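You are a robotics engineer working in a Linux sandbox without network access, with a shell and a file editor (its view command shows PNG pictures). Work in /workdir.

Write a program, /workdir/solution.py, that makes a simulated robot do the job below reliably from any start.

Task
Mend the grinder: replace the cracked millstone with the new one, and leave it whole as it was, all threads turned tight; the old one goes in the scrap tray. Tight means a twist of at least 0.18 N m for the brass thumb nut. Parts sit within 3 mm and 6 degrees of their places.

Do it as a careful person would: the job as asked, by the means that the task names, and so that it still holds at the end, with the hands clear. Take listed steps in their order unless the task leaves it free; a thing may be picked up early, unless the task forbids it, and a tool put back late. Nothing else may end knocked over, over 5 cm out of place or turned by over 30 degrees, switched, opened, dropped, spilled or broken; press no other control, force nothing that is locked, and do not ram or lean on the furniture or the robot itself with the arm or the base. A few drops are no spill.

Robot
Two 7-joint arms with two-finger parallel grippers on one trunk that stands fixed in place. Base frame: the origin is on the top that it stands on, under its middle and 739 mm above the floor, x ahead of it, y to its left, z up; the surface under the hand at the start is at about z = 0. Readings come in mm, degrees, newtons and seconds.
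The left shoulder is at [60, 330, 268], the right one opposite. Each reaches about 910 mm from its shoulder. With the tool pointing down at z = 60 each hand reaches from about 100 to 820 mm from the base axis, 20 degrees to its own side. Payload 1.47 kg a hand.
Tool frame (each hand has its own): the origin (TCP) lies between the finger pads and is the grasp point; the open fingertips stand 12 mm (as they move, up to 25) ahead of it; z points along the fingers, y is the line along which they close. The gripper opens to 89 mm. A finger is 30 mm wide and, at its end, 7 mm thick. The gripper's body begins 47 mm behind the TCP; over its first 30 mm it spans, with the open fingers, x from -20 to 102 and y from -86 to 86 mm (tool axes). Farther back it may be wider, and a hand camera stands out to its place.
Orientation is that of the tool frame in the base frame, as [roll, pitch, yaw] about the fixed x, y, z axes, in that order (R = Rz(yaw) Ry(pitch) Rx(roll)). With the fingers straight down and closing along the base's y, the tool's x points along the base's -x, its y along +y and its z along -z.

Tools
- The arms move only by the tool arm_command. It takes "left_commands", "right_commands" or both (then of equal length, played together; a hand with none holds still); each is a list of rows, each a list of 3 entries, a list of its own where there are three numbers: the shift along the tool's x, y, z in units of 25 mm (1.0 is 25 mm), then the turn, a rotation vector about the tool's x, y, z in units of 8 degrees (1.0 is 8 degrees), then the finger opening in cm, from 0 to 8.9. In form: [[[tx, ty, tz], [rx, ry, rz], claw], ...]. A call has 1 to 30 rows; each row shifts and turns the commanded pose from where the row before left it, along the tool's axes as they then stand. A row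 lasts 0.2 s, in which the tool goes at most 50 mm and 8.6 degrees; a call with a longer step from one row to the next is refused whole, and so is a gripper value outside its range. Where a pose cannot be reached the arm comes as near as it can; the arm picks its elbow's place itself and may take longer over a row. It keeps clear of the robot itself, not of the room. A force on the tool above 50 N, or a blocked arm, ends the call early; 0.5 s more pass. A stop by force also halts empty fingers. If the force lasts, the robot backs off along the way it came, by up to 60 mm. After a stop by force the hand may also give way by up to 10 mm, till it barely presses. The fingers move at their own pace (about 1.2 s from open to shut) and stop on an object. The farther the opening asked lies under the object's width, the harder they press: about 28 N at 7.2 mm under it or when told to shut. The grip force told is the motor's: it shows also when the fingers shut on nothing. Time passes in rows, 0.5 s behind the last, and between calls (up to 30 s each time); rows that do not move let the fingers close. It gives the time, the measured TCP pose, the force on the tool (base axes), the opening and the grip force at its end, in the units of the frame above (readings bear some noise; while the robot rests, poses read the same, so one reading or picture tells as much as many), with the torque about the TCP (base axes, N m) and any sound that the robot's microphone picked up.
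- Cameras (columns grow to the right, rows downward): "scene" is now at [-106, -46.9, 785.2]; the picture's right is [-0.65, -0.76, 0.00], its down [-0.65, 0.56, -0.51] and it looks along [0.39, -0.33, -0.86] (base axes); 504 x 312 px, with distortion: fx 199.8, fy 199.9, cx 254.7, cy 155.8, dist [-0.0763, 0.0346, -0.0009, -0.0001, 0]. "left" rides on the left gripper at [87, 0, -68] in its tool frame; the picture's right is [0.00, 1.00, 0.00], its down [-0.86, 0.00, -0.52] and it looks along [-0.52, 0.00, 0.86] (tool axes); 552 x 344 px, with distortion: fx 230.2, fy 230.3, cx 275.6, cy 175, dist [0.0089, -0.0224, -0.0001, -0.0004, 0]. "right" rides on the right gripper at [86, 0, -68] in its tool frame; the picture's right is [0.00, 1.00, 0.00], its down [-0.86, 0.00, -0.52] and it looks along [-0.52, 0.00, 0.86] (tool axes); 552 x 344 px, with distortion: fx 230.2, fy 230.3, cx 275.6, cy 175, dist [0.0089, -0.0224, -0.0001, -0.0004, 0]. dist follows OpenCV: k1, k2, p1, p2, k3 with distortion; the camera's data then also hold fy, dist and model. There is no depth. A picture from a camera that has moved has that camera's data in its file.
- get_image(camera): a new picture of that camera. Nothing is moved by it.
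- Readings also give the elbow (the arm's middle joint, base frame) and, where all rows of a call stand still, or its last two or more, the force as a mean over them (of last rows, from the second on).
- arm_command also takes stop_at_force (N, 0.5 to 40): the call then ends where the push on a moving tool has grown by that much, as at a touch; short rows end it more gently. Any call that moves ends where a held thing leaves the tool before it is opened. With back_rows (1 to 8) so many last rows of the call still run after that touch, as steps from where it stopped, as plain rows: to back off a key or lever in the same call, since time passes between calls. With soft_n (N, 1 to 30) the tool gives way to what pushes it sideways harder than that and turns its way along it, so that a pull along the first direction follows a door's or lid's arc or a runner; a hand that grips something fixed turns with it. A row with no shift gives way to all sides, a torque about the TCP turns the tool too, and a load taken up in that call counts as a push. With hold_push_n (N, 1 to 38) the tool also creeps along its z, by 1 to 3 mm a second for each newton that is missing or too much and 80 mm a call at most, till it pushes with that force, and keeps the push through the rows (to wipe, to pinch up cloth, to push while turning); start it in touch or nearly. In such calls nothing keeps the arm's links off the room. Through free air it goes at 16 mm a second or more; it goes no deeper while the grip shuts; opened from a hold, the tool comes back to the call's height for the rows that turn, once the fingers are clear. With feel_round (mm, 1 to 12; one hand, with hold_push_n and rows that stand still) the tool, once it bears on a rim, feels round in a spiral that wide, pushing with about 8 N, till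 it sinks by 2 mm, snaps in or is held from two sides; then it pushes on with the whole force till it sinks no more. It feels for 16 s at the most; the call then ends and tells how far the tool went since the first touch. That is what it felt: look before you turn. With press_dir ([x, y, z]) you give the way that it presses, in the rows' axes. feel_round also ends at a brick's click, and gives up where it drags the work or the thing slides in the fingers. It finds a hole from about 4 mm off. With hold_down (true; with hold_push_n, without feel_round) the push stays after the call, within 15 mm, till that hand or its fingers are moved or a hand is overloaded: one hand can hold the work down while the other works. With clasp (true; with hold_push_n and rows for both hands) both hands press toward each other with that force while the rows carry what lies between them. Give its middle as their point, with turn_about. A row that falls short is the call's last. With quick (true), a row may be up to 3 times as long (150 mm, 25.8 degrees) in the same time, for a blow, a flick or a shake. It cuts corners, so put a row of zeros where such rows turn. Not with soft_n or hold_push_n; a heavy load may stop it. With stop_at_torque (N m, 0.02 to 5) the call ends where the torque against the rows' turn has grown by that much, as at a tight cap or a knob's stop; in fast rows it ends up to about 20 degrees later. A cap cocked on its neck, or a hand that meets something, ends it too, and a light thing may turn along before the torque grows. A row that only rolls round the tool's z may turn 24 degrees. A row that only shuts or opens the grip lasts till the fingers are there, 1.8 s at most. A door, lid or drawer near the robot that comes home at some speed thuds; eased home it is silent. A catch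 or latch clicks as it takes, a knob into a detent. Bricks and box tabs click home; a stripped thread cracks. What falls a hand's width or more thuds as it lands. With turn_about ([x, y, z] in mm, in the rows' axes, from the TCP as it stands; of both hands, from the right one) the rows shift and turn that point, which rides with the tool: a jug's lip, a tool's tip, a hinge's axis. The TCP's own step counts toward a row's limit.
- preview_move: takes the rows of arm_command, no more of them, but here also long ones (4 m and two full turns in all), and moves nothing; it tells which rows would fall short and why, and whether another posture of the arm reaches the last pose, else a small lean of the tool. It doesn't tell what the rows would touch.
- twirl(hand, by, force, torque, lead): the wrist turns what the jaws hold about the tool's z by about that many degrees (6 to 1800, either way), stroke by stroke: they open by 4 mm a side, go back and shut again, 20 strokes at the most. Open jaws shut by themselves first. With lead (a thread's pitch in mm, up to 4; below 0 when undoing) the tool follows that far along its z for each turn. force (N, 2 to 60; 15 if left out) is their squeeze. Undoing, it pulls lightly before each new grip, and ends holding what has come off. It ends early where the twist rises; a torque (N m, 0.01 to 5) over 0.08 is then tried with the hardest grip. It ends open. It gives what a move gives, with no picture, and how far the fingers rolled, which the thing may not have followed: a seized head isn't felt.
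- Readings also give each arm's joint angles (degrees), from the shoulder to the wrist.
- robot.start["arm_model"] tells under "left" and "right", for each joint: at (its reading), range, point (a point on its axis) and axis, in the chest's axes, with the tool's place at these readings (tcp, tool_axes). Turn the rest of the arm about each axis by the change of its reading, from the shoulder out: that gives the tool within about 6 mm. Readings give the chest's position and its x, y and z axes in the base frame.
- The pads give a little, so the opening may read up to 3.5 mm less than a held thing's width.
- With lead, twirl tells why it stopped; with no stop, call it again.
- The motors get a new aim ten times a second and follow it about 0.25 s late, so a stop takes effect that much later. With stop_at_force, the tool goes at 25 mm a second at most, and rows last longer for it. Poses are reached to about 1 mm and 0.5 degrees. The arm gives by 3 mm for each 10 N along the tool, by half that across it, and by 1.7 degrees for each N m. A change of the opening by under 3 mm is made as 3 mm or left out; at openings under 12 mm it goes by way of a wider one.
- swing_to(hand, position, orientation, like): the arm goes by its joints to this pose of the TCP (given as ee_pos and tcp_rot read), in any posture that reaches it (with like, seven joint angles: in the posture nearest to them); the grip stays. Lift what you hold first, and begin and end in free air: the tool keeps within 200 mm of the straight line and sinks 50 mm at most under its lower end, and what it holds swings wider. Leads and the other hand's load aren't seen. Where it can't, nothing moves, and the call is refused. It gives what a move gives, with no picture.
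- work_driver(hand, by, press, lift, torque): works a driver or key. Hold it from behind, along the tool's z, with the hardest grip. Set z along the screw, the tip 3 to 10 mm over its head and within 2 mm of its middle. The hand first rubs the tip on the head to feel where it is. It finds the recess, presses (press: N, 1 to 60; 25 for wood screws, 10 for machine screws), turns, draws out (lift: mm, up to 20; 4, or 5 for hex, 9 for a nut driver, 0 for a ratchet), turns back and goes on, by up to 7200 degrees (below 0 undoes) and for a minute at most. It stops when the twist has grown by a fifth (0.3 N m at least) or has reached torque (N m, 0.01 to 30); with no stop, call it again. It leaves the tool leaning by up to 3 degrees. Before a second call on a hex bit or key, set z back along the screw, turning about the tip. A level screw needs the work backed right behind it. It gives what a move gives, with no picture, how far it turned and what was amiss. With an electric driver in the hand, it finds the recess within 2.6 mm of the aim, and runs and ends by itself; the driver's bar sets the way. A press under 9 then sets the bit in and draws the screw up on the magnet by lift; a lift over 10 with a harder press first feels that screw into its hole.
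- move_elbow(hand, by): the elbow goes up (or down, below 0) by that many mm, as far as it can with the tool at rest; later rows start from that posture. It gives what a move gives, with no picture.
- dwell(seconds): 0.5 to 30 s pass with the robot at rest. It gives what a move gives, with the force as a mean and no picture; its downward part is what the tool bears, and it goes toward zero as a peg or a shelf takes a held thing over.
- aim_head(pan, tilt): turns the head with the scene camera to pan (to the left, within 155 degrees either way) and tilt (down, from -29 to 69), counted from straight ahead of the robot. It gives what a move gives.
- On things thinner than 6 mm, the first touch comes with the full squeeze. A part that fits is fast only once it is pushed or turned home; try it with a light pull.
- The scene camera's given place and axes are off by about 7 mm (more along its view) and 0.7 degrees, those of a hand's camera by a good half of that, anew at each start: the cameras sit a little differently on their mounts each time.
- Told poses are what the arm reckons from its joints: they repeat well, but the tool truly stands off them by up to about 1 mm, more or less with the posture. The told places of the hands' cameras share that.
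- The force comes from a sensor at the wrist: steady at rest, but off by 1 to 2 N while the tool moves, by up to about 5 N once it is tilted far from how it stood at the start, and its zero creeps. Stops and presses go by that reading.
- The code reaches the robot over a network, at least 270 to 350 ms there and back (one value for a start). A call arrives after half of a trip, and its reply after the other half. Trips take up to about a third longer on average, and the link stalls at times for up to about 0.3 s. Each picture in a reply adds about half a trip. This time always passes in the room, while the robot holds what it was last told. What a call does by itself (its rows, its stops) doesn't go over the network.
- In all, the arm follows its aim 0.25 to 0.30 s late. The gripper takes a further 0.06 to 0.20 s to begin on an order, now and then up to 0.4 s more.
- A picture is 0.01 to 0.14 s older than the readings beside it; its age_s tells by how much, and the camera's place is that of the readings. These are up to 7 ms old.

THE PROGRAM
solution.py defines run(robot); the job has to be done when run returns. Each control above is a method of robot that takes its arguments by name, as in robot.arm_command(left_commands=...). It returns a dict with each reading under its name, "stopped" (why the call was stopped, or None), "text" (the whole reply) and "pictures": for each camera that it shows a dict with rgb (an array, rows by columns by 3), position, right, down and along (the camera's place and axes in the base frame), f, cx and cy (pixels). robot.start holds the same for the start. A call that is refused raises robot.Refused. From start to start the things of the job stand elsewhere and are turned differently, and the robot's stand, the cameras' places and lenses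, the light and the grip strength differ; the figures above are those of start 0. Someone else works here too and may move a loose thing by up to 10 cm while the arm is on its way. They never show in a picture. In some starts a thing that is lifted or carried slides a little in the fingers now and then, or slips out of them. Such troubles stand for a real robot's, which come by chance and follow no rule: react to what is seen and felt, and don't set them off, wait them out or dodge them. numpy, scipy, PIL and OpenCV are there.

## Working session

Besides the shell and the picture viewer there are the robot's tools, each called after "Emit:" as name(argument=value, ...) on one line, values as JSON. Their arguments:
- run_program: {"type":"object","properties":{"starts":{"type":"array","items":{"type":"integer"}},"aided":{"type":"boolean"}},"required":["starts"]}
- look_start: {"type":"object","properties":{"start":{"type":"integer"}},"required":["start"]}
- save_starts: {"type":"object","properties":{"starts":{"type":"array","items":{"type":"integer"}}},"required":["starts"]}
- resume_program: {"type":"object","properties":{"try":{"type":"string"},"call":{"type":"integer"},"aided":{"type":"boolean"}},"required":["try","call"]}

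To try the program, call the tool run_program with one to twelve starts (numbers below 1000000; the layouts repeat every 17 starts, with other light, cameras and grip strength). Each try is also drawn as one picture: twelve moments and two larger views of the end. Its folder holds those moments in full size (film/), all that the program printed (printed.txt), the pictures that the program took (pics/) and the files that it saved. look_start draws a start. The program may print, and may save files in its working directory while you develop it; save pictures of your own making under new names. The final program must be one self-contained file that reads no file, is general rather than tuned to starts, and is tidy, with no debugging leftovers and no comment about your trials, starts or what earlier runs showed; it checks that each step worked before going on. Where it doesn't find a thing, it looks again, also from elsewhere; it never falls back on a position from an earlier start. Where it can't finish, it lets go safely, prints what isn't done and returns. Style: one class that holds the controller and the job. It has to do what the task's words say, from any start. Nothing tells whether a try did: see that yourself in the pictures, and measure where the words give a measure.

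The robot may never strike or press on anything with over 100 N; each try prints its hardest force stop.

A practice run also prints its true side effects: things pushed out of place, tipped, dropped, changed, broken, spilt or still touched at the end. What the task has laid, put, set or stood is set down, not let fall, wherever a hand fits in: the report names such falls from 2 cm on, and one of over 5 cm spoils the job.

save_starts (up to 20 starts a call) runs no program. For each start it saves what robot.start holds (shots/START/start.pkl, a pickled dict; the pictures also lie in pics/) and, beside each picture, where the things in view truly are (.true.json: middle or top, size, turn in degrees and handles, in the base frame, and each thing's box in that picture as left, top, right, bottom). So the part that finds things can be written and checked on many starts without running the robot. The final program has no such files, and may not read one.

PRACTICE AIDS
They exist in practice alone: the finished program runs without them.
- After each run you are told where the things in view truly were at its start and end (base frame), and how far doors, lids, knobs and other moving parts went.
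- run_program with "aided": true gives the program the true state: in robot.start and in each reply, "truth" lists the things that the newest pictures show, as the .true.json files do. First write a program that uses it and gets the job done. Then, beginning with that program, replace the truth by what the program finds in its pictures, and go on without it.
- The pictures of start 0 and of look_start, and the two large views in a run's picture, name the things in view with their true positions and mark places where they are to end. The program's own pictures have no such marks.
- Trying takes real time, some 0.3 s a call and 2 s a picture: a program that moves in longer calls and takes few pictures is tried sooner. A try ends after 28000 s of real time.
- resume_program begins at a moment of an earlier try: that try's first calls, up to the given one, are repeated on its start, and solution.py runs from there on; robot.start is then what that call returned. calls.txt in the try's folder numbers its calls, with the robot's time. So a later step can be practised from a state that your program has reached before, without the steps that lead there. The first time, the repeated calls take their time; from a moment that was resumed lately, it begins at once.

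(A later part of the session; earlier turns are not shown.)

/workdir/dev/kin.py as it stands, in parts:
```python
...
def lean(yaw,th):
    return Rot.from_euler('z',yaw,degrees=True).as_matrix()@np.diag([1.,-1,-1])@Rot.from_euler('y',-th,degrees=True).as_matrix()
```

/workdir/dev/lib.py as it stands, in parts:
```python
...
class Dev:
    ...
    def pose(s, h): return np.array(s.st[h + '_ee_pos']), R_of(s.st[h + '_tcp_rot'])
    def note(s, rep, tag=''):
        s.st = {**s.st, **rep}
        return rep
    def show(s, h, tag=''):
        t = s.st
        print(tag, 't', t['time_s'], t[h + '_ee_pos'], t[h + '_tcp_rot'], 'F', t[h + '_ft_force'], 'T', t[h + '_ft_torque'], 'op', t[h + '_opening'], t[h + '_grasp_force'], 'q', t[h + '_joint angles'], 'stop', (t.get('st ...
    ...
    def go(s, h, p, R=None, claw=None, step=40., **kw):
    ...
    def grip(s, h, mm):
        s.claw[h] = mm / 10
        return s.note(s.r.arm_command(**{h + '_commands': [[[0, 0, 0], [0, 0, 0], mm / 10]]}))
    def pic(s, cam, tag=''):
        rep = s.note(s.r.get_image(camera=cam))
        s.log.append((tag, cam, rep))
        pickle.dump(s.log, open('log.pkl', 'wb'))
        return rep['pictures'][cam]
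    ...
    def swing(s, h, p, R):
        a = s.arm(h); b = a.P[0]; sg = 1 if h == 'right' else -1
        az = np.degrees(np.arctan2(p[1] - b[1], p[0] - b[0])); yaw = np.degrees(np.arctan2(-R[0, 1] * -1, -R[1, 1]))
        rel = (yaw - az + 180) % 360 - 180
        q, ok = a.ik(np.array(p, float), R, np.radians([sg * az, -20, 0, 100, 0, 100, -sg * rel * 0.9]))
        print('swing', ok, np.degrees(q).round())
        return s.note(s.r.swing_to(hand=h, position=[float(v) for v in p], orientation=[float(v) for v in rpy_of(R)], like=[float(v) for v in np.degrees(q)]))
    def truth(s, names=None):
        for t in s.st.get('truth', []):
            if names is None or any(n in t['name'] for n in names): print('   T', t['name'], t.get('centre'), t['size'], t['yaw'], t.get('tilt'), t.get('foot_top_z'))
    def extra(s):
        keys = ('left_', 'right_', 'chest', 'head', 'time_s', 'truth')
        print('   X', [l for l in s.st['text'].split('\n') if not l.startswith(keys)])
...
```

View /workdir/view/b.png

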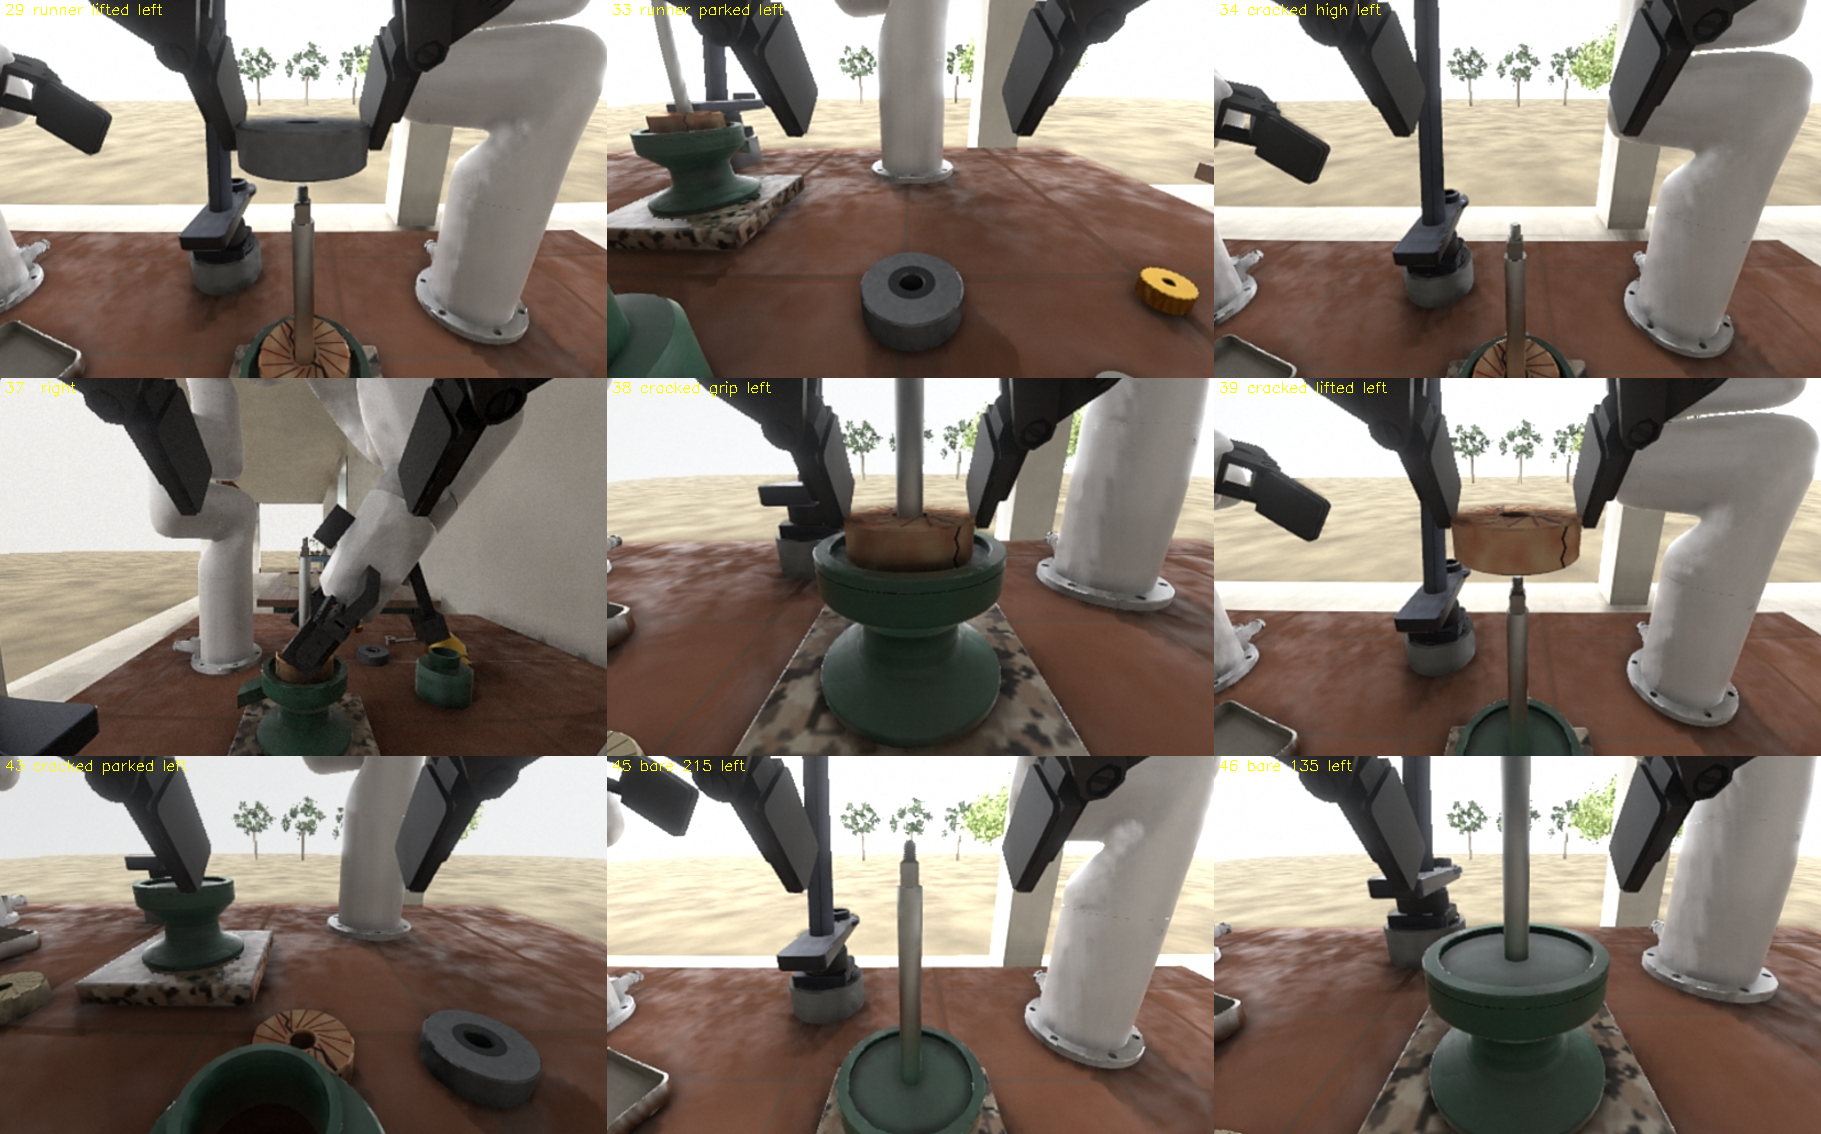

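```bash
cd /workdir; cat > dev/rect.py <<'E'
import pickle,cv2,numpy as np,sys
def proj(p,X):
    d=X-p['position']; z=d@p['along']; x=d@p['right']/z; y=d@p['down']/z
    k1,k2,p1,p2,k3=p['dist']; r2=x*x+y*y; s=1+r2*(k1+r2*(k2+r2*k3))
    return np.stack([p['f']*(x*s+2*p1*x*y+p2*(r2+2*x*x))+p['cx'],p['fy']*(y*s+p1*(r2+2*y*y)+2*p2*x*y)+p['cy']],-1)
def plane(p,o,u,v,ur,vr,sc=5,gam=0.7):
    a,b=np.meshgrid(np.arange(ur[0],ur[1],1/sc),np.arange(vr[1],vr[0],-1/sc))
    q=proj(p,np.array(o)+a[...,None]*np.array(u)+b[...,None]*np.array(v)).astype(np.float32)
    im=cv2.remap(p['rgb'],q[...,0],q[...,1],cv2.INTER_CUBIC); im=(255*(im/255.)**gam).astype(np.uint8)[...,::-1].copy()
    for t in range(int(np.ceil(vr[0]/10)*10),vr[1],10):
        y=int((vr[1]-t)*sc); cv2.line(im,(0,y),(12,y),(255,0,0),1); cv2.putText(im,str(t),(13,y+4),0,0.35,(255,0,0),1)
    for t in range(int(np.ceil(ur[0]/10)*10),ur[1],10):
        x=int((t-ur[0])*sc); cv2.line(im,(x,0),(x,12),(255,0,0),1); cv2.putText(im,str(t),(x-8,22),0,0.35,(255,0,0),1)
    return im
if __name__=='__main__':
    l=pickle.load(open('runs/010_start1/log.pkl','rb')); P=lambda i:l[i][2]['pictures'][l[i][1]]
    g=[205,120,0]; Y=[0,1,0]; Z=[0,0,1]
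    a=[plane(P(9),g,Y,Z,(-45,45),(180,300)),plane(P(19),g,Y,Z,(-45,45),(180,300)),plane(P(45),g,Y,Z,(-25,25),(110,230)),plane(P(46),g,Y,Z,(-60,60),(0,120))]
    l9=pickle.load(open('runs/009_start1/log.pkl','rb')); P9=lambda i:l9[i][2]['pictures'][l9[i][1]]
    b=[plane(P9(3),g,[0,-1,0],Z,(-35,95),(130,250)),plane(P(2),[420,419,12],[.966,.259,0],[-.259,.966,0],(-55,65),(-60,60)),plane(P(33),[329,330,18],Y,[-1,0,0],(-50,50),(-60,60))]
    cv2.imwrite('view/b.png',np.vstack([np.hstack(a),np.hstack(b)]))
E
python3 dev/rect.py
```

```text
(no output)
```

View /workdir/view/b.png

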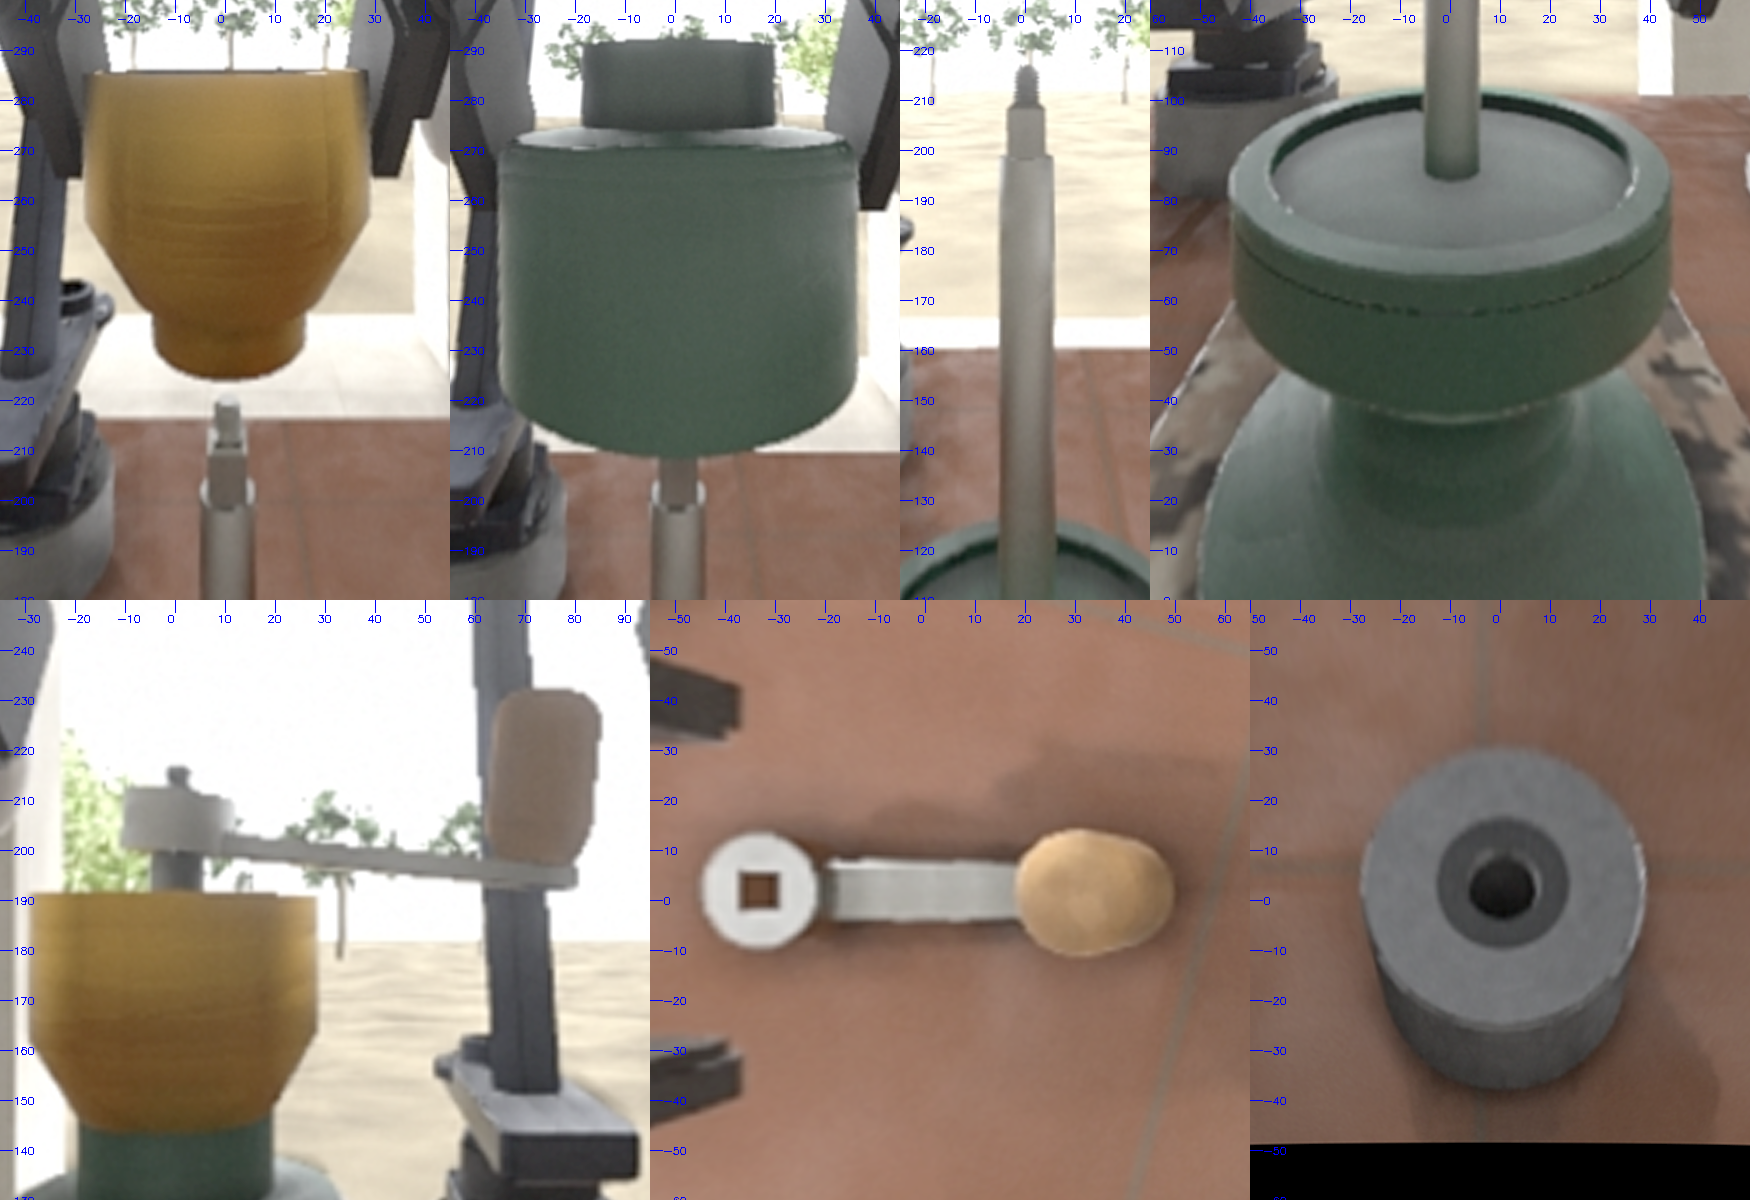

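```bash
cd /workdir
cat > dev/e6.py <<'E'
def run(robot):
    d = Dev(robot); h = 'left'; o = 'right'
    g = np.array([205., 120, 0]); Z = np.array([0, 0, 1.]); z = [0, 0, 0]
    d.claw[h] = 0
    R = lean(-90, 0)
    base = np.array([204.9, 85.6, 0])
    for off in [(0, 0), (0.7, 0), (1.4, 0), (0, 0.7), (0, -1.4), (2.5, 0)]:
        q = base + [*off, 0]
        d.go(h, q + Z * 246, R); d.go(h, q + Z * 246, R)
        d.show(h, f'off {off}')
        d.go(h, q + Z * 220, R, stop_at_force=3); d.show(h, '   down'); d.pic(h, 'crank'); d.truth(['crank'])
        if d.pose(h)[0][2] > 226:
            d.note(robot.arm_command(left_commands=[[z, z, 0]] * 3, hold_push_n=4, feel_round=3)); d.show(h, '   feel'); d.extra(); d.pic(h, 'crank'); d.truth(['crank', 'base'])
        p = d.pose(h)[0]
        d.go(h, [p[0], p[1], 246], R)
    d.go(h, base + Z * 246, R); d.go(h, base + Z * 220, R, stop_at_force=3); d.show(h, '   down')
    d.grip(h, 35); d.go(h, base + Z * 300, R); d.pic(h, 'crank back'); d.truth(['crank', 'base'])
    d.swing(h, [330, 479, 150], lean(30, 0)); d.go(h, [330, 479, 27], claw=4.5); d.grip(h, 0); d.show(h, 'nut'); d.pic(h, 'nut'); d.truth(['nut'])
    d.go(h, [330, 479, 300])
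    R = lean(10, 0)
    d.swing(h, g + Z * 280, R); d.pic(h, 'nut'); d.truth(['nut'])
    for off in [(2.5, 0), (1.5, 0), (0.7, 0), (0, 0)]:
        q = g + [*off, 0]
        d.go(h, q + Z * 250, R); d.go(h, q + Z * 250, R); d.show(h, f'off {off}')
        d.go(h, q + Z * 238, R, stop_at_force=3); d.show(h, '   down'); d.extra(); d.pic(h, 'nut'); d.truth(['nut'])
        d.note(robot.arm_command(left_commands=[[z, [0, 0, 2.5], 0]] * 8 + [[z, z, 0]], hold_push_n=3)); d.show(h, '   turned'); d.extra(); d.pic(h, 'nut'); d.truth(['nut'])
        p, R1 = d.pose(h)
        d.go(h, p + Z * 6, R1, stop_at_force=4); d.show(h, '   pull')
        if d.st['stopped']: break
E
cat dev/kin.py dev/lib.py dev/e6.py > solution.py
```

```text
(no output)
```

Emit:
resume_program(try="009_start1", call=89, aided=true)

```text
start 1: the program ran to its end; ended at 418 s after 66 calls; force stops 0; side effects: pm nut is still touched; picture: runs/011_start1/film.png
truly, at the start (base frame, mm): new millstone middle [279.0, -9.0, 9.0], turned -13.0 degrees; grey runner stone middle [205.0, 120.0, 112.0], turned -90.0 degrees; stone cover middle [205.0, 120.0, 116.0], turned -90.0 degrees; grinder hopper middle [205.0, 120.0, 163.0], turned -90.0 degrees; grinder crank middle [205.0, 82.0, 219.0], turned -90.0 degrees; brass thumb nut middle [205.0, 120.0, 219.0], turned -90.0 degrees; scrap top [186.0, -175.0, 4.0], turned -106.0 degrees; grinder leaflet middle [545.0, -140.0, 133.0], turned -102.0 degrees; grinder base middle [205.0, 120.0, 109.0], turned -90.0 degrees; scrap tray middle [186.0, -175.0, 11.0], turned -106.0 degrees
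truly, at the end (base frame, mm): new millstone middle [279.0, -9.0, 9.0], turned -13.0 degrees; grey runner stone middle [208.0, 120.0, 112.0], turned -90.0 degrees; stone cover middle [207.0, 120.0, 116.0], turned -90.0 degrees; grinder hopper middle [208.0, 120.0, 163.0], turned -90.0 degrees; grinder crank middle [208.0, 81.0, 216.0], turned -90.0 degrees; brass thumb nut middle [207.0, 120.0, 225.0], turned -128.0 degrees; scrap top [186.0, -175.0, 4.0], turned -106.0 degrees; grinder base middle [207.0, 120.0, 109.0], turned -90.0 degrees; scrap tray middle [186.0, -175.0, 11.0], turned -106.0 degrees; grinder leaflet middle [545.0, -140.0, 133.0], turned -102.0 degrees
0.02, -0.02] op 25.9 27.6 q [50.9, -45.5, 3.0, 150.5, 2.2, 74.7, 62.4] stop 
   down t 400.2 [207.0, 120.2, 244.9] [179.7, -0.1, 10.0] F [-0.1, -0.3, -0.2] T [-0.01, -0.04, -0.02] op 25.9 27.8 q [50.8, -45.5, 3.3, 151.4, 2.5, 73.8, 62.4] stop stopped in row 1 (left hand): the force on the tool changed by as much as was asked; the c
   X ["left joints allow a turn about the tool's z of: [320.0, -170.0]", "stopped in row 1 (left hand): the force on the tool changed by as much as was asked; the commanded pose now lies on the row's line, as far along as the tool got"]
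   T brass thumb nut [207.0, 120.0, 226.0] [28.0, 28.0, 16.0] 32.0 0 [218.0, 234.0]
   turned t 403.5 [207.4, 119.7, 244.9] [-179.8, 0.1, -150.0] F [-1.7, -1.5, 4.3] T [0.01, 0.02, -0.01] op 25.9 27.5 q [87.8, -50.4, -25.0, 150.4, -19.6, 77.9, -74.5] stop 
   X ["left joints allow a turn about the tool's z of: [160.0, -330.0]"]
   T brass thumb nut [208.0, 120.0, 226.0] [28.0, 28.0, 16.0] -128.0 0 [218.0, 234.0]
   pull t 405.2 [207.1, 120.2, 249.4] [-179.8, 0.1, -150.1] F [-0.2, -0.2, -1.0] T [0.01, -0.04, -0.02] op 25.9 28.1 q [87.8, -50.5, -24.7, 149.7, -19.4, 78.6, -74.6] stop 
off (1.5, 0) t 411.4 [205.9, 119.6, 250.3] [-179.9, 0.0, 10.4] F [-0.2, -0.1, -0.9] T [-0.01, -0.03, -0.02] op 25.9 27.8 q [45.4, -45.5, 7.7, 150.2, 5.6, 75.3, 59.8] stop 
   down t 412.9 [207.2, 120.1, 244.8] [-179.9, 0.0, 9.9] F [0.0, -0.7, -0.4] T [0.04, -0.02, -0.01] op 25.9 28.2 q [45.3, -45.3, 7.7, 150.9, 5.6, 74.3, 59.0] stop stopped in row 1 (left hand): the force on the tool changed by as much as was asked; the c
   X ["left joints allow a turn about the tool's z of: [320.0, -170.0]", "stopped in row 1 (left hand): the force on the tool changed by as much as was asked; the commanded pose now lies on the row's line, as far along as the tool got"]
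   T brass thumb nut [208.0, 120.0, 226.0] [28.0, 28.0, 16.0] 32.0 0 [218.0, 234.0]
   turned t 416.2 [206.7, 120.3, 242.9] [-179.8, -0.2, -149.9] F [-0.4, 0.5, 1.8] T [0.02, -0.01, 0.02] op 25.5 27.7 q [82.8, -49.2, -21.7, 151.1, -16.6, 76.3, -77.7] stop 
   X ["left joints allow a turn about the tool's z of: [160.0, -330.0]"]
   T brass thumb nut [207.0, 120.0, 225.0] [28.0, 28.0, 16.0] -128.0 0 [217.0, 233.0]
   pull t 418.0 [206.7, 120.3, 242.9] [-179.8, -0.2, -149.8] F [0.2, -0.3, -0.6] T [-0.04, 0.01, 0.0] op 25.9 28.0 q [82.7, -49.1, -21.6, 151.1, -16.5, 76.3, -77.7] stop stopped in row 1 (left hand): the force on the tool changed by as much as was asked; the c
```

```bash
cd /workdir; sed -E 's/ q \[[^]]*\]//; s/stopped in row/row/' runs/011_start1/printed.txt | cut -c1-260 | head -44
```

```text
off (0, 0) t 303.9 [205.0, 85.4, 247.1] [179.9, -0.1, -90.1] F [-0.1, 0.3, -0.9] T [-0.03, -0.03, -0.01] op 11.9 28.4 stop 
   down t 305.6 [204.9, 85.3, 234.5] [179.8, 0.0, -90.0] F [-0.4, 0.3, -0.7] T [0.05, -0.04, 0.0] op 11.9 27.8 stop row 1 (left hand): the force on the tool changed by as much as was asked; the c
   T grinder crank [205.0, 81.0, 230.0] [94.0, 22.0, 40.0] -90.0 0 [210.0, 250.0]
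   feel t 310.4 [205.0, 86.4, 222.8] [-180.0, 1.2, -89.7] F [-0.5, -0.3, 0.1] T [0.06, -0.04, -0.01] op 11.9 27.3 stop row 3 (left hand): it sank and bears again, or is held from two sides; the comm
   X ["left joints allow a turn about the tool's z of: [220.0, -260.0]", 'the left tool went since the first touch: [-0.1, 1.2, -11.6]', 'row 3 (left hand): it sank and bears again, or is held from two sides; the commanded pose is now the measured one']
   T grinder crank [205.0, 82.0, 218.0] [94.0, 22.0, 40.0] -90.0 2 [197.0, 240.0]
   T grinder base [205.0, 120.0, 109.0] [140.0, 140.0, 218.0] -90.0 0 [0.0, 218.0]
off (0.7, 0) t 314.3 [206.0, 85.7, 246.0] [-179.9, 0.0, -90.0] F [-0.3, -0.1, -1.0] T [0.02, -0.06, -0.02] op 11.9 27.9 stop 
   down t 316.1 [205.4, 86.4, 232.8] [-180.0, 0.0, -90.0] F [-0.6, -0.1, -1.1] T [0.04, -0.06, 0.0] op 11.9 27.7 stop row 1 (left hand): the force on the tool changed by as much as was asked; the c
   T grinder crank [205.0, 82.0, 228.0] [94.0, 22.0, 40.0] -90.0 1 [208.0, 249.0]
   feel t 335.4 [203.3, 86.5, 222.7] [179.4, 0.6, -93.3] F [-3.6, 1.1, 2.9] T [0.11, 0.02, 0.13] op 11.9 27.9 stop 
   X ["left joints allow a turn about the tool's z of: [210.0, -270.0]", 'the left tool went since the first touch: [-2.0, 0.1, -0.8]']
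   T grinder crank [203.0, 82.0, 218.0] [94.0, 22.0, 40.0] -93.0 2 [196.0, 240.0]
   T grinder base [205.0, 120.0, 109.0] [140.0, 140.0, 218.0] -90.0 0 [0.0, 218.0]
off (1.4, 0) t 339.3 [206.0, 85.4, 245.7] [-179.9, 0.0, -89.6] F [-0.2, -0.5, -1.0] T [0.07, -0.04, -0.01] op 11.9 28.2 stop 
   down t 341.1 [205.6, 85.6, 233.0] [-180.0, 0.0, -90.1] F [-1.4, 0.7, 0.1] T [0.05, -0.04, 0.02] op 11.9 27.5 stop row 1 (left hand): the force on the tool changed by as much as was asked; the c
   T grinder crank [206.0, 81.0, 229.0] [94.0, 22.0, 40.0] -90.0 2 [207.0, 250.0]
   feel t 346.6 [205.0, 86.5, 222.6] [-179.8, 0.3, -89.1] F [-0.3, -0.3, 0.4] T [0.06, -0.03, -0.01] op 11.9 28.3 stop row 3 (left hand): it sank and bears again, or is held from two sides; the comm
   X ["left joints allow a turn about the tool's z of: [220.0, -260.0]", 'the left tool went since the first touch: [-0.7, 1.2, -10.6]', 'row 3 (left hand): it sank and bears again, or is held from two sides; the commanded pose is now the measured one']
   T grinder crank [205.0, 82.0, 218.0] [94.0, 22.0, 40.0] -89.0 2 [196.0, 240.0]
   T grinder base [205.0, 120.0, 109.0] [140.0, 140.0, 218.0] -90.0 0 [0.0, 218.0]
off (0, 0.7) t 350.4 [204.9, 86.5, 246.3] [-179.7, 0.3, -89.6] F [-0.1, -0.2, -0.9] T [0.02, -0.03, -0.01] op 11.9 28.0 stop 
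   down t 352.7 [204.8, 86.7, 222.4] [179.7, 0.0, -90.1] F [-0.5, -0.5, 0.5] T [0.09, -0.09, -0.02] op 11.9 27.8 stop row 1 (left hand): the force on the tool changed by as much as was asked; the c
   T grinder crank [205.0, 82.0, 218.0] [94.0, 22.0, 40.0] -90.0 2 [196.0, 240.0]
off (0, -1.4) t 356.6 [205.1, 84.5, 246.5] [-179.9, 0.0, -90.2] F [0.0, -0.1, -1.3] T [0.01, -0.01, -0.01] op 11.9 28.4 stop 
   down t 358.1 [204.7, 84.4, 241.1] [-179.9, -0.1, -90.1] F [-0.3, -0.3, -1.1] T [0.06, -0.05, -0.01] op 11.9 28.1 stop row 1 (left hand): the force on the tool changed by as much as was asked; the c
   T grinder crank [205.0, 79.0, 236.0] [94.0, 22.0, 40.0] -90.0 2 [214.0, 258.0]
   feel t 364.2 [204.4, 86.3, 221.4] [-179.9, 1.7, -90.1] F [0.3, -0.9, -0.1] T [0.09, -0.01, -0.01] op 11.9 28.0 stop row 3 (left hand): it sank and bears again, or is held from two sides; the comm
   X ["left joints allow a turn about the tool's z of: [220.0, -260.0]", 'the left tool went since the first touch: [-0.4, 1.5, -18.6]', 'row 3 (left hand): it sank and bears again, or is held from two sides; the commanded pose is now the measured one']
   T grinder crank [204.0, 81.0, 217.0] [94.0, 22.0, 40.0] -90.0 4 [193.0, 240.0]
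   T grinder base [205.0, 120.0, 109.0] [140.0, 140.0, 218.0] -90.0 0 [0.0, 218.0]
off (2.5, 0) t 368.3 [206.7, 85.6, 245.9] [-179.6, -0.1, -90.1] F [-0.1, -0.1, -1.2] T [0.01, -0.04, 0.0] op 11.9 27.9 stop 
   down t 369.7 [206.9, 85.4, 240.9] [-179.7, 0.0, -90.0] F [-0.2, -0.1, -1.1] T [0.02, -0.04, -0.02] op 11.9 27.5 stop row 1 (left hand): the force on the tool changed by as much as was asked; the c
   T grinder crank [207.0, 80.0, 236.0] [94.0, 22.0, 40.0] -90.0 3 [214.0, 258.0]
   feel t 375.9 [205.9, 86.3, 221.5] [179.8, 1.5, -89.1] F [0.0, -1.0, 0.0] T [0.06, -0.01, -0.04] op 11.9 28.1 stop row 3 (left hand): it sank and bears again, or is held from two sides; the comm
   X ["left joints allow a turn about the tool's z of: [220.0, -260.0]", 'the left tool went since the first touch: [-1.0, 1.0, -18.9]', 'row 3 (left hand): it sank and bears again, or is held from two sides; the commanded pose is now the measured one']
   T grinder crank [206.0, 81.0, 217.0] [94.0, 22.0, 40.0] -89.0 4 [193.0, 240.0]
   T grinder base [205.0, 120.0, 109.0] [140.0, 140.0, 218.0] -90.0 0 [0.0, 218.0]
   down t 380.6 [205.2, 86.0, 231.0] [179.8, 0.2, -90.0] F [-0.1, -0.1, -1.3] T [0.06, -0.03, -0.01] op 11.9 27.5 stop row 1 (left hand): the force on the tool changed by as much as was asked; the c
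   T grinder crank [205.0, 81.0, 217.0] [94.0, 22.0, 40.0] -90.0 6 [193.0, 242.0]
   T grinder base [205.0, 120.0, 109.0] [140.0, 140.0, 218.0] -90.0 0 [0.0, 218.0]
swing True [-29. -26.  -0. 155.   0.  51.   1.]
nut t 390.4 [329.5, 479.1, 27.1] [180.0, -0.2, 29.9] F [0.0, -0.4, -0.3] T [0.02, 0.01, 0.0] op 25.9 28.2 stop 
   T brass thumb nut [330.0, 479.0, 8.0] [28.0, 28.0, 16.0] 52.0 0 [0.0, 16.0]
```

```bash
cd /workdir; sed -E 's/ q \[[^]]*\]//; s/stopped in row/row/' runs/011_start1/printed.txt | cut -c1-170 | sed -n 45,52p; python3 - <<'E'
import pickle
l=pickle.load(open('runs/011_start1/log.pkl','rb'))
for t,c,r in l[-7:]:
    print(t,r['time_s'],r['left_ee_pos'],[(x['name'],x['centre'],x['tilt']) for x in r['truth'] if 'base' in x['name'] or 'nut' in x['name']])
E
```

```text
swing True [ 54. -45.   1. 146.   1.  80.  65.]
   T brass thumb nut [205.0, 120.0, 261.0] [28.0, 28.0, 16.0] 32.0 0 [253.0, 269.0]
off (2.5, 0) t 398.7 [207.9, 120.7, 250.2] [179.8, -0.1, 10.0] F [-0.1, -0.2, -1.2] T [0.02, -0.02, -0.02] op 25.9 27.6 stop 
   down t 400.2 [207.0, 120.2, 244.9] [179.7, -0.1, 10.0] F [-0.1, -0.3, -0.2] T [-0.01, -0.04, -0.02] op 25.9 27.8 stop row 1 (left hand): the force on the tool changed 
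   X ["left joints allow a turn about the tool's z of: [320.0, -170.0]", "row 1 (left hand): the force on the tool changed by as much as was asked; the commanded pose now
   T brass thumb nut [207.0, 120.0, 226.0] [28.0, 28.0, 16.0] 32.0 0 [218.0, 234.0]
   turned t 403.5 [207.4, 119.7, 244.9] [-179.8, 0.1, -150.0] F [-1.7, -1.5, 4.3] T [0.01, 0.02, -0.01] op 25.9 27.5 stop 
   X ["left joints allow a turn about the tool's z of: [160.0, -330.0]"]Traceback (most recent call last):
  File "<stdin>", line 4, in <module>
KeyError: 'time_s'
```

```bash
cd /workdir; python3 - <<'E'
import pickle
l=pickle.load(open('runs/011_start1/log.pkl','rb'))
print(l[0][2].keys())
for t,c,r in l[-7:]:
    print(t,[(x['name'],x['centre'],x['tilt']) for x in r['truth'] if 'base' in x['name'] or 'nut' in x['name']])
E
```

```text
dict_keys(['stopped', 'text', 'taken', 'truth', 'pictures'])
crank back [('brass thumb nut', [330.0, 479.0, 8.0], 0), ('grinder base', [205.0, 120.0, 109.0], 0)]
nut [('brass thumb nut', [330.0, 479.0, 8.0], 0), ('grinder base', [205.0, 120.0, 109.0], 0)]
nut [('brass thumb nut', [205.0, 120.0, 261.0], 0), ('grinder base', [205.0, 120.0, 109.0], 0)]
nut [('brass thumb nut', [207.0, 120.0, 226.0], 0), ('grinder base', [205.0, 120.0, 109.0], 0)]
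nut [('brass thumb nut', [208.0, 120.0, 226.0], 0), ('grinder base', [205.0, 120.0, 109.0], 0)]
nut [('brass thumb nut', [208.0, 120.0, 226.0], 0), ('grinder base', [205.0, 120.0, 109.0], 0)]
nut [('brass thumb nut', [207.0, 120.0, 225.0], 0), ('grinder base', [207.0, 120.0, 109.0], 0)]
```

```bash
cd /workdir
cat > dev/e7.py <<'E'
def run(robot):
    d = Dev(robot); h = 'left'; o = 'right'
    g = np.array([205., 120, 0]); Z = np.array([0, 0, 1.]); z = [0, 0, 0]
    d.claw[h] = 0
    d.go(h, [204, 85, 300])
    d.swing(h, [300, 560, 150], lean(40, 0)); d.go(h, [300, 560, 35])
    d.go(h, [300, 560, 15], stop_at_force=3)
    d.grip(h, 35); d.go(h, [300, 560, 330], claw=8.9)
    R = lean(0, 38)
    d.swing(h, g + Z * 300, R)
    spots = [[480, 440], [480, 300], [370, 370], [370, 240]]
    for k, (name, zc, top, bot, offs) in enumerate([('hopper', 168, 191, 135, [(0.8, 0), (-1.5, 0), (0, 3)]), ('cover', 108, 147, 85, [(0.8, 0), (-1.5, 0), (0, 3)]), ('runner', 107, 121, 103, [(1, 0), (-2, 0)]), ('cracked', 94, 103, 85, [(0.7, 0), (-1.3, 0), (0, 2), (3.5, 0)])]):
        zt = zc + 26
        d.go(h, g + Z * 280, R, claw=8.9)
        d.go(h, g + Z * (zt + 10), R); d.go(h, g + Z * zt, R)
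        d.grip(h, 0); d.show(h, name + ' grip')
        p0 = d.pose(h)[0]
        up = 224 - bot if k > 1 else 25
        for off in offs:
            p = d.pose(h)[0]
            d.go(h, [p[0], p[1], p0[2] + up], R, step=15)
            q = p0 + [*off, 0]
            d.go(h, q + Z * up, R); d.show(h, f'  off {off}')
            d.go(h, q - Z * 3, R, stop_at_force=3); d.show(h, '    down'); d.pic(h, name); d.truth([name, 'base'])
            if d.pose(h)[0][2] > p0[2] + 2:
                d.note(robot.arm_command(left_commands=[[z, z, 0]] * 3, hold_push_n=4, feel_round=4, press_dir=list(R.T @ -Z))); d.show(h, '    feel'); print('    ', d.st['text'].split('\n')[-2:][0][:90]); d.pic(h, name); d.truth([name, 'base'])
        p = d.pose(h)[0]
        d.go(h, [p[0], p[1], p0[2] + 230 - bot], R, step=15)
        s = np.array([*spots[k], 0.])
        d.go(h, s + Z * d.pose(h)[0][2], R); d.go(h, s + Z * (zt - bot + 10), R); d.go(h, s + Z * (zt - bot - 10), R, stop_at_force=3)
        d.grip(h, 89); d.go(h, s + Z * 120, R); d.pic(h, name + ' parked'); d.truth([name]); d.go(h, s + Z * 280, R)
E
cat dev/kin.py dev/lib.py dev/e7.py > solution.py
```

```text
(no output)
```

Emit:
resume_program(try="009_start1", call=89, aided=true)

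```text
start 1: the program ran to its end; ended at 547 s after 119 calls; force stops 0; side effects: none; picture: runs/012_start1/film.png
truly, at the start (base frame, mm): new millstone middle [279.0, -9.0, 9.0], turned -13.0 degrees; grey runner stone middle [205.0, 120.0, 112.0], turned -90.0 degrees; stone cover middle [205.0, 120.0, 116.0], turned -90.0 degrees; grinder hopper middle [205.0, 120.0, 163.0], turned -90.0 degrees; grinder crank middle [205.0, 82.0, 219.0], turned -90.0 degrees; brass thumb nut middle [205.0, 120.0, 219.0], turned -90.0 degrees; scrap top [186.0, -175.0, 4.0], turned -106.0 degrees; grinder leaflet middle [545.0, -140.0, 133.0], turned -102.0 degrees; grinder base middle [205.0, 120.0, 109.0], turned -90.0 degrees; scrap tray middle [186.0, -175.0, 11.0], turned -106.0 degrees
truly, at the end (base frame, mm): new millstone middle [279.0, -9.0, 9.0], turned -13.0 degrees; grey runner stone middle [370.0, 369.0, 9.0], turned -86.0 degrees; stone cover middle [479.0, 299.0, 31.0], turned -90.0 degrees; grinder hopper middle [478.0, 439.0, 28.0], turned -90.0 degrees; grinder crank middle [304.0, 562.0, 20.0], turned 40.0 degrees; brass thumb nut middle [330.0, 479.0, 8.0], turned 53.0 degrees; cracked millstone middle [370.0, 238.0, 9.0], turned -88.0 degrees; scrap top [186.0, -175.0, 4.0], turned -106.0 degrees; grinder base middle [205.0, 120.0, 109.0], turned -90.0 degrees; scrap tray middle [186.0, -175.0, 11.0], turned -106.0 degrees; grinder leaflet middle [545.0, -140.0, 133.0], turned -102.0 degrees
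9.6, 38.1, 0.3] F [4.1, -1.2, 0.2] T [0.04, 0.0, -0.06] op 58.1 27.3 q [31.1, -10.7, 4.9, 143.6, 22.2, 80.6, 25.5] stop 
     chest axes: [[1.0, 0.0, 0.0], [0.0, 1.0, 0.0], [0.0, 0.0, 1.0]]
   T cracked millstone [204.0, 120.0, 127.0] [58.0, 58.0, 18.0] -88.0 1 [118.0, 136.0]
   T grinder base [205.0, 120.0, 109.0] [140.0, 140.0, 218.0] -90.0 0 [0.0, 218.0]
  off (0, 2) t 512.0 [205.7, 122.4, 258.6] [179.6, 38.1, -0.2] F [0.2, -0.3, -1.2] T [0.03, 0.02, -0.04] op 58.1 27.1 q [30.1, -19.1, 3.6, 133.1, 21.4, 98.6, 30.0] stop 
    down t 513.9 [205.4, 122.2, 244.2] [179.6, 38.1, -0.2] F [0.1, -0.5, -1.0] T [0.05, -0.01, -0.06] op 58.1 27.2 q [30.0, -18.4, 3.9, 134.9, 21.4, 96.3, 29.3] stop stopped in row 1 (left hand): the force on the tool changed by as much as was asked; the c
   T cracked millstone [205.0, 122.0, 219.0] [58.0, 58.0, 18.0] -88.0 0 [210.0, 228.0]
   T grinder base [205.0, 120.0, 109.0] [140.0, 140.0, 218.0] -90.0 0 [0.0, 218.0]
    feel t 518.1 [205.3, 122.1, 233.8] [179.3, 38.1, -0.4] F [0.4, -1.0, 0.2] T [0.05, 0.09, -0.08] op 58.1 27.3 q [30.0, -18.0, 4.0, 136.2, 21.6, 94.5, 28.5] stop stopped in row 3 (left hand): it sank and bears again, or is held from two sides; the comm
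     head pan, tilt: [-10.9, 67.3]
   T cracked millstone [205.0, 122.0, 208.0] [58.0, 58.0, 18.0] -88.0 0 [199.0, 217.0]
   T grinder base [205.0, 120.0, 109.0] [140.0, 140.0, 218.0] -90.0 0 [0.0, 218.0]
  off (3.5, 0) t 521.2 [208.9, 120.2, 259.3] [180.0, 38.0, 0.0] F [0.3, -0.6, -1.2] T [0.05, 0.03, -0.06] op 58.1 27.5 q [29.8, -18.2, 4.0, 132.2, 21.2, 98.7, 30.2] stop 
    down t 523.0 [208.8, 119.9, 244.5] [180.0, 38.0, 0.0] F [0.2, -0.6, -1.2] T [0.05, 0.02, -0.06] op 58.1 27.3 q [29.8, -17.6, 4.3, 134.1, 21.3, 96.3, 29.5] stop stopped in row 1 (left hand): the force on the tool changed by as much as was asked; the c
   T cracked millstone [208.0, 120.0, 219.0] [58.0, 58.0, 18.0] -88.0 5 [208.0, 230.0]
   T grinder base [205.0, 120.0, 109.0] [140.0, 140.0, 218.0] -90.0 0 [0.0, 218.0]
    feel t 533.1 [206.0, 119.8, 196.4] [-179.7, 39.2, 0.1] F [0.1, -0.4, -1.3] T [0.04, 0.02, -0.04] op 58.1 27.2 q [29.7, -13.8, 5.0, 139.0, 21.9, 89.0, 27.1] stop 
     chest axes: [[1.0, 0.0, 0.0], [0.0, 1.0, 0.0], [0.0, 0.0, 1.0]]
   T cracked millstone [205.0, 120.0, 171.0] [58.0, 58.0, 18.0] -88.0 6 [159.0, 183.0]
   T grinder base [205.0, 120.0, 109.0] [140.0, 140.0, 218.0] -90.0 0 [0.0, 218.0]
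   T cracked millstone [370.0, 238.0, 9.0] [58.0, 58.0, 18.0] -88.0 0 [0.0, 18.0]
```

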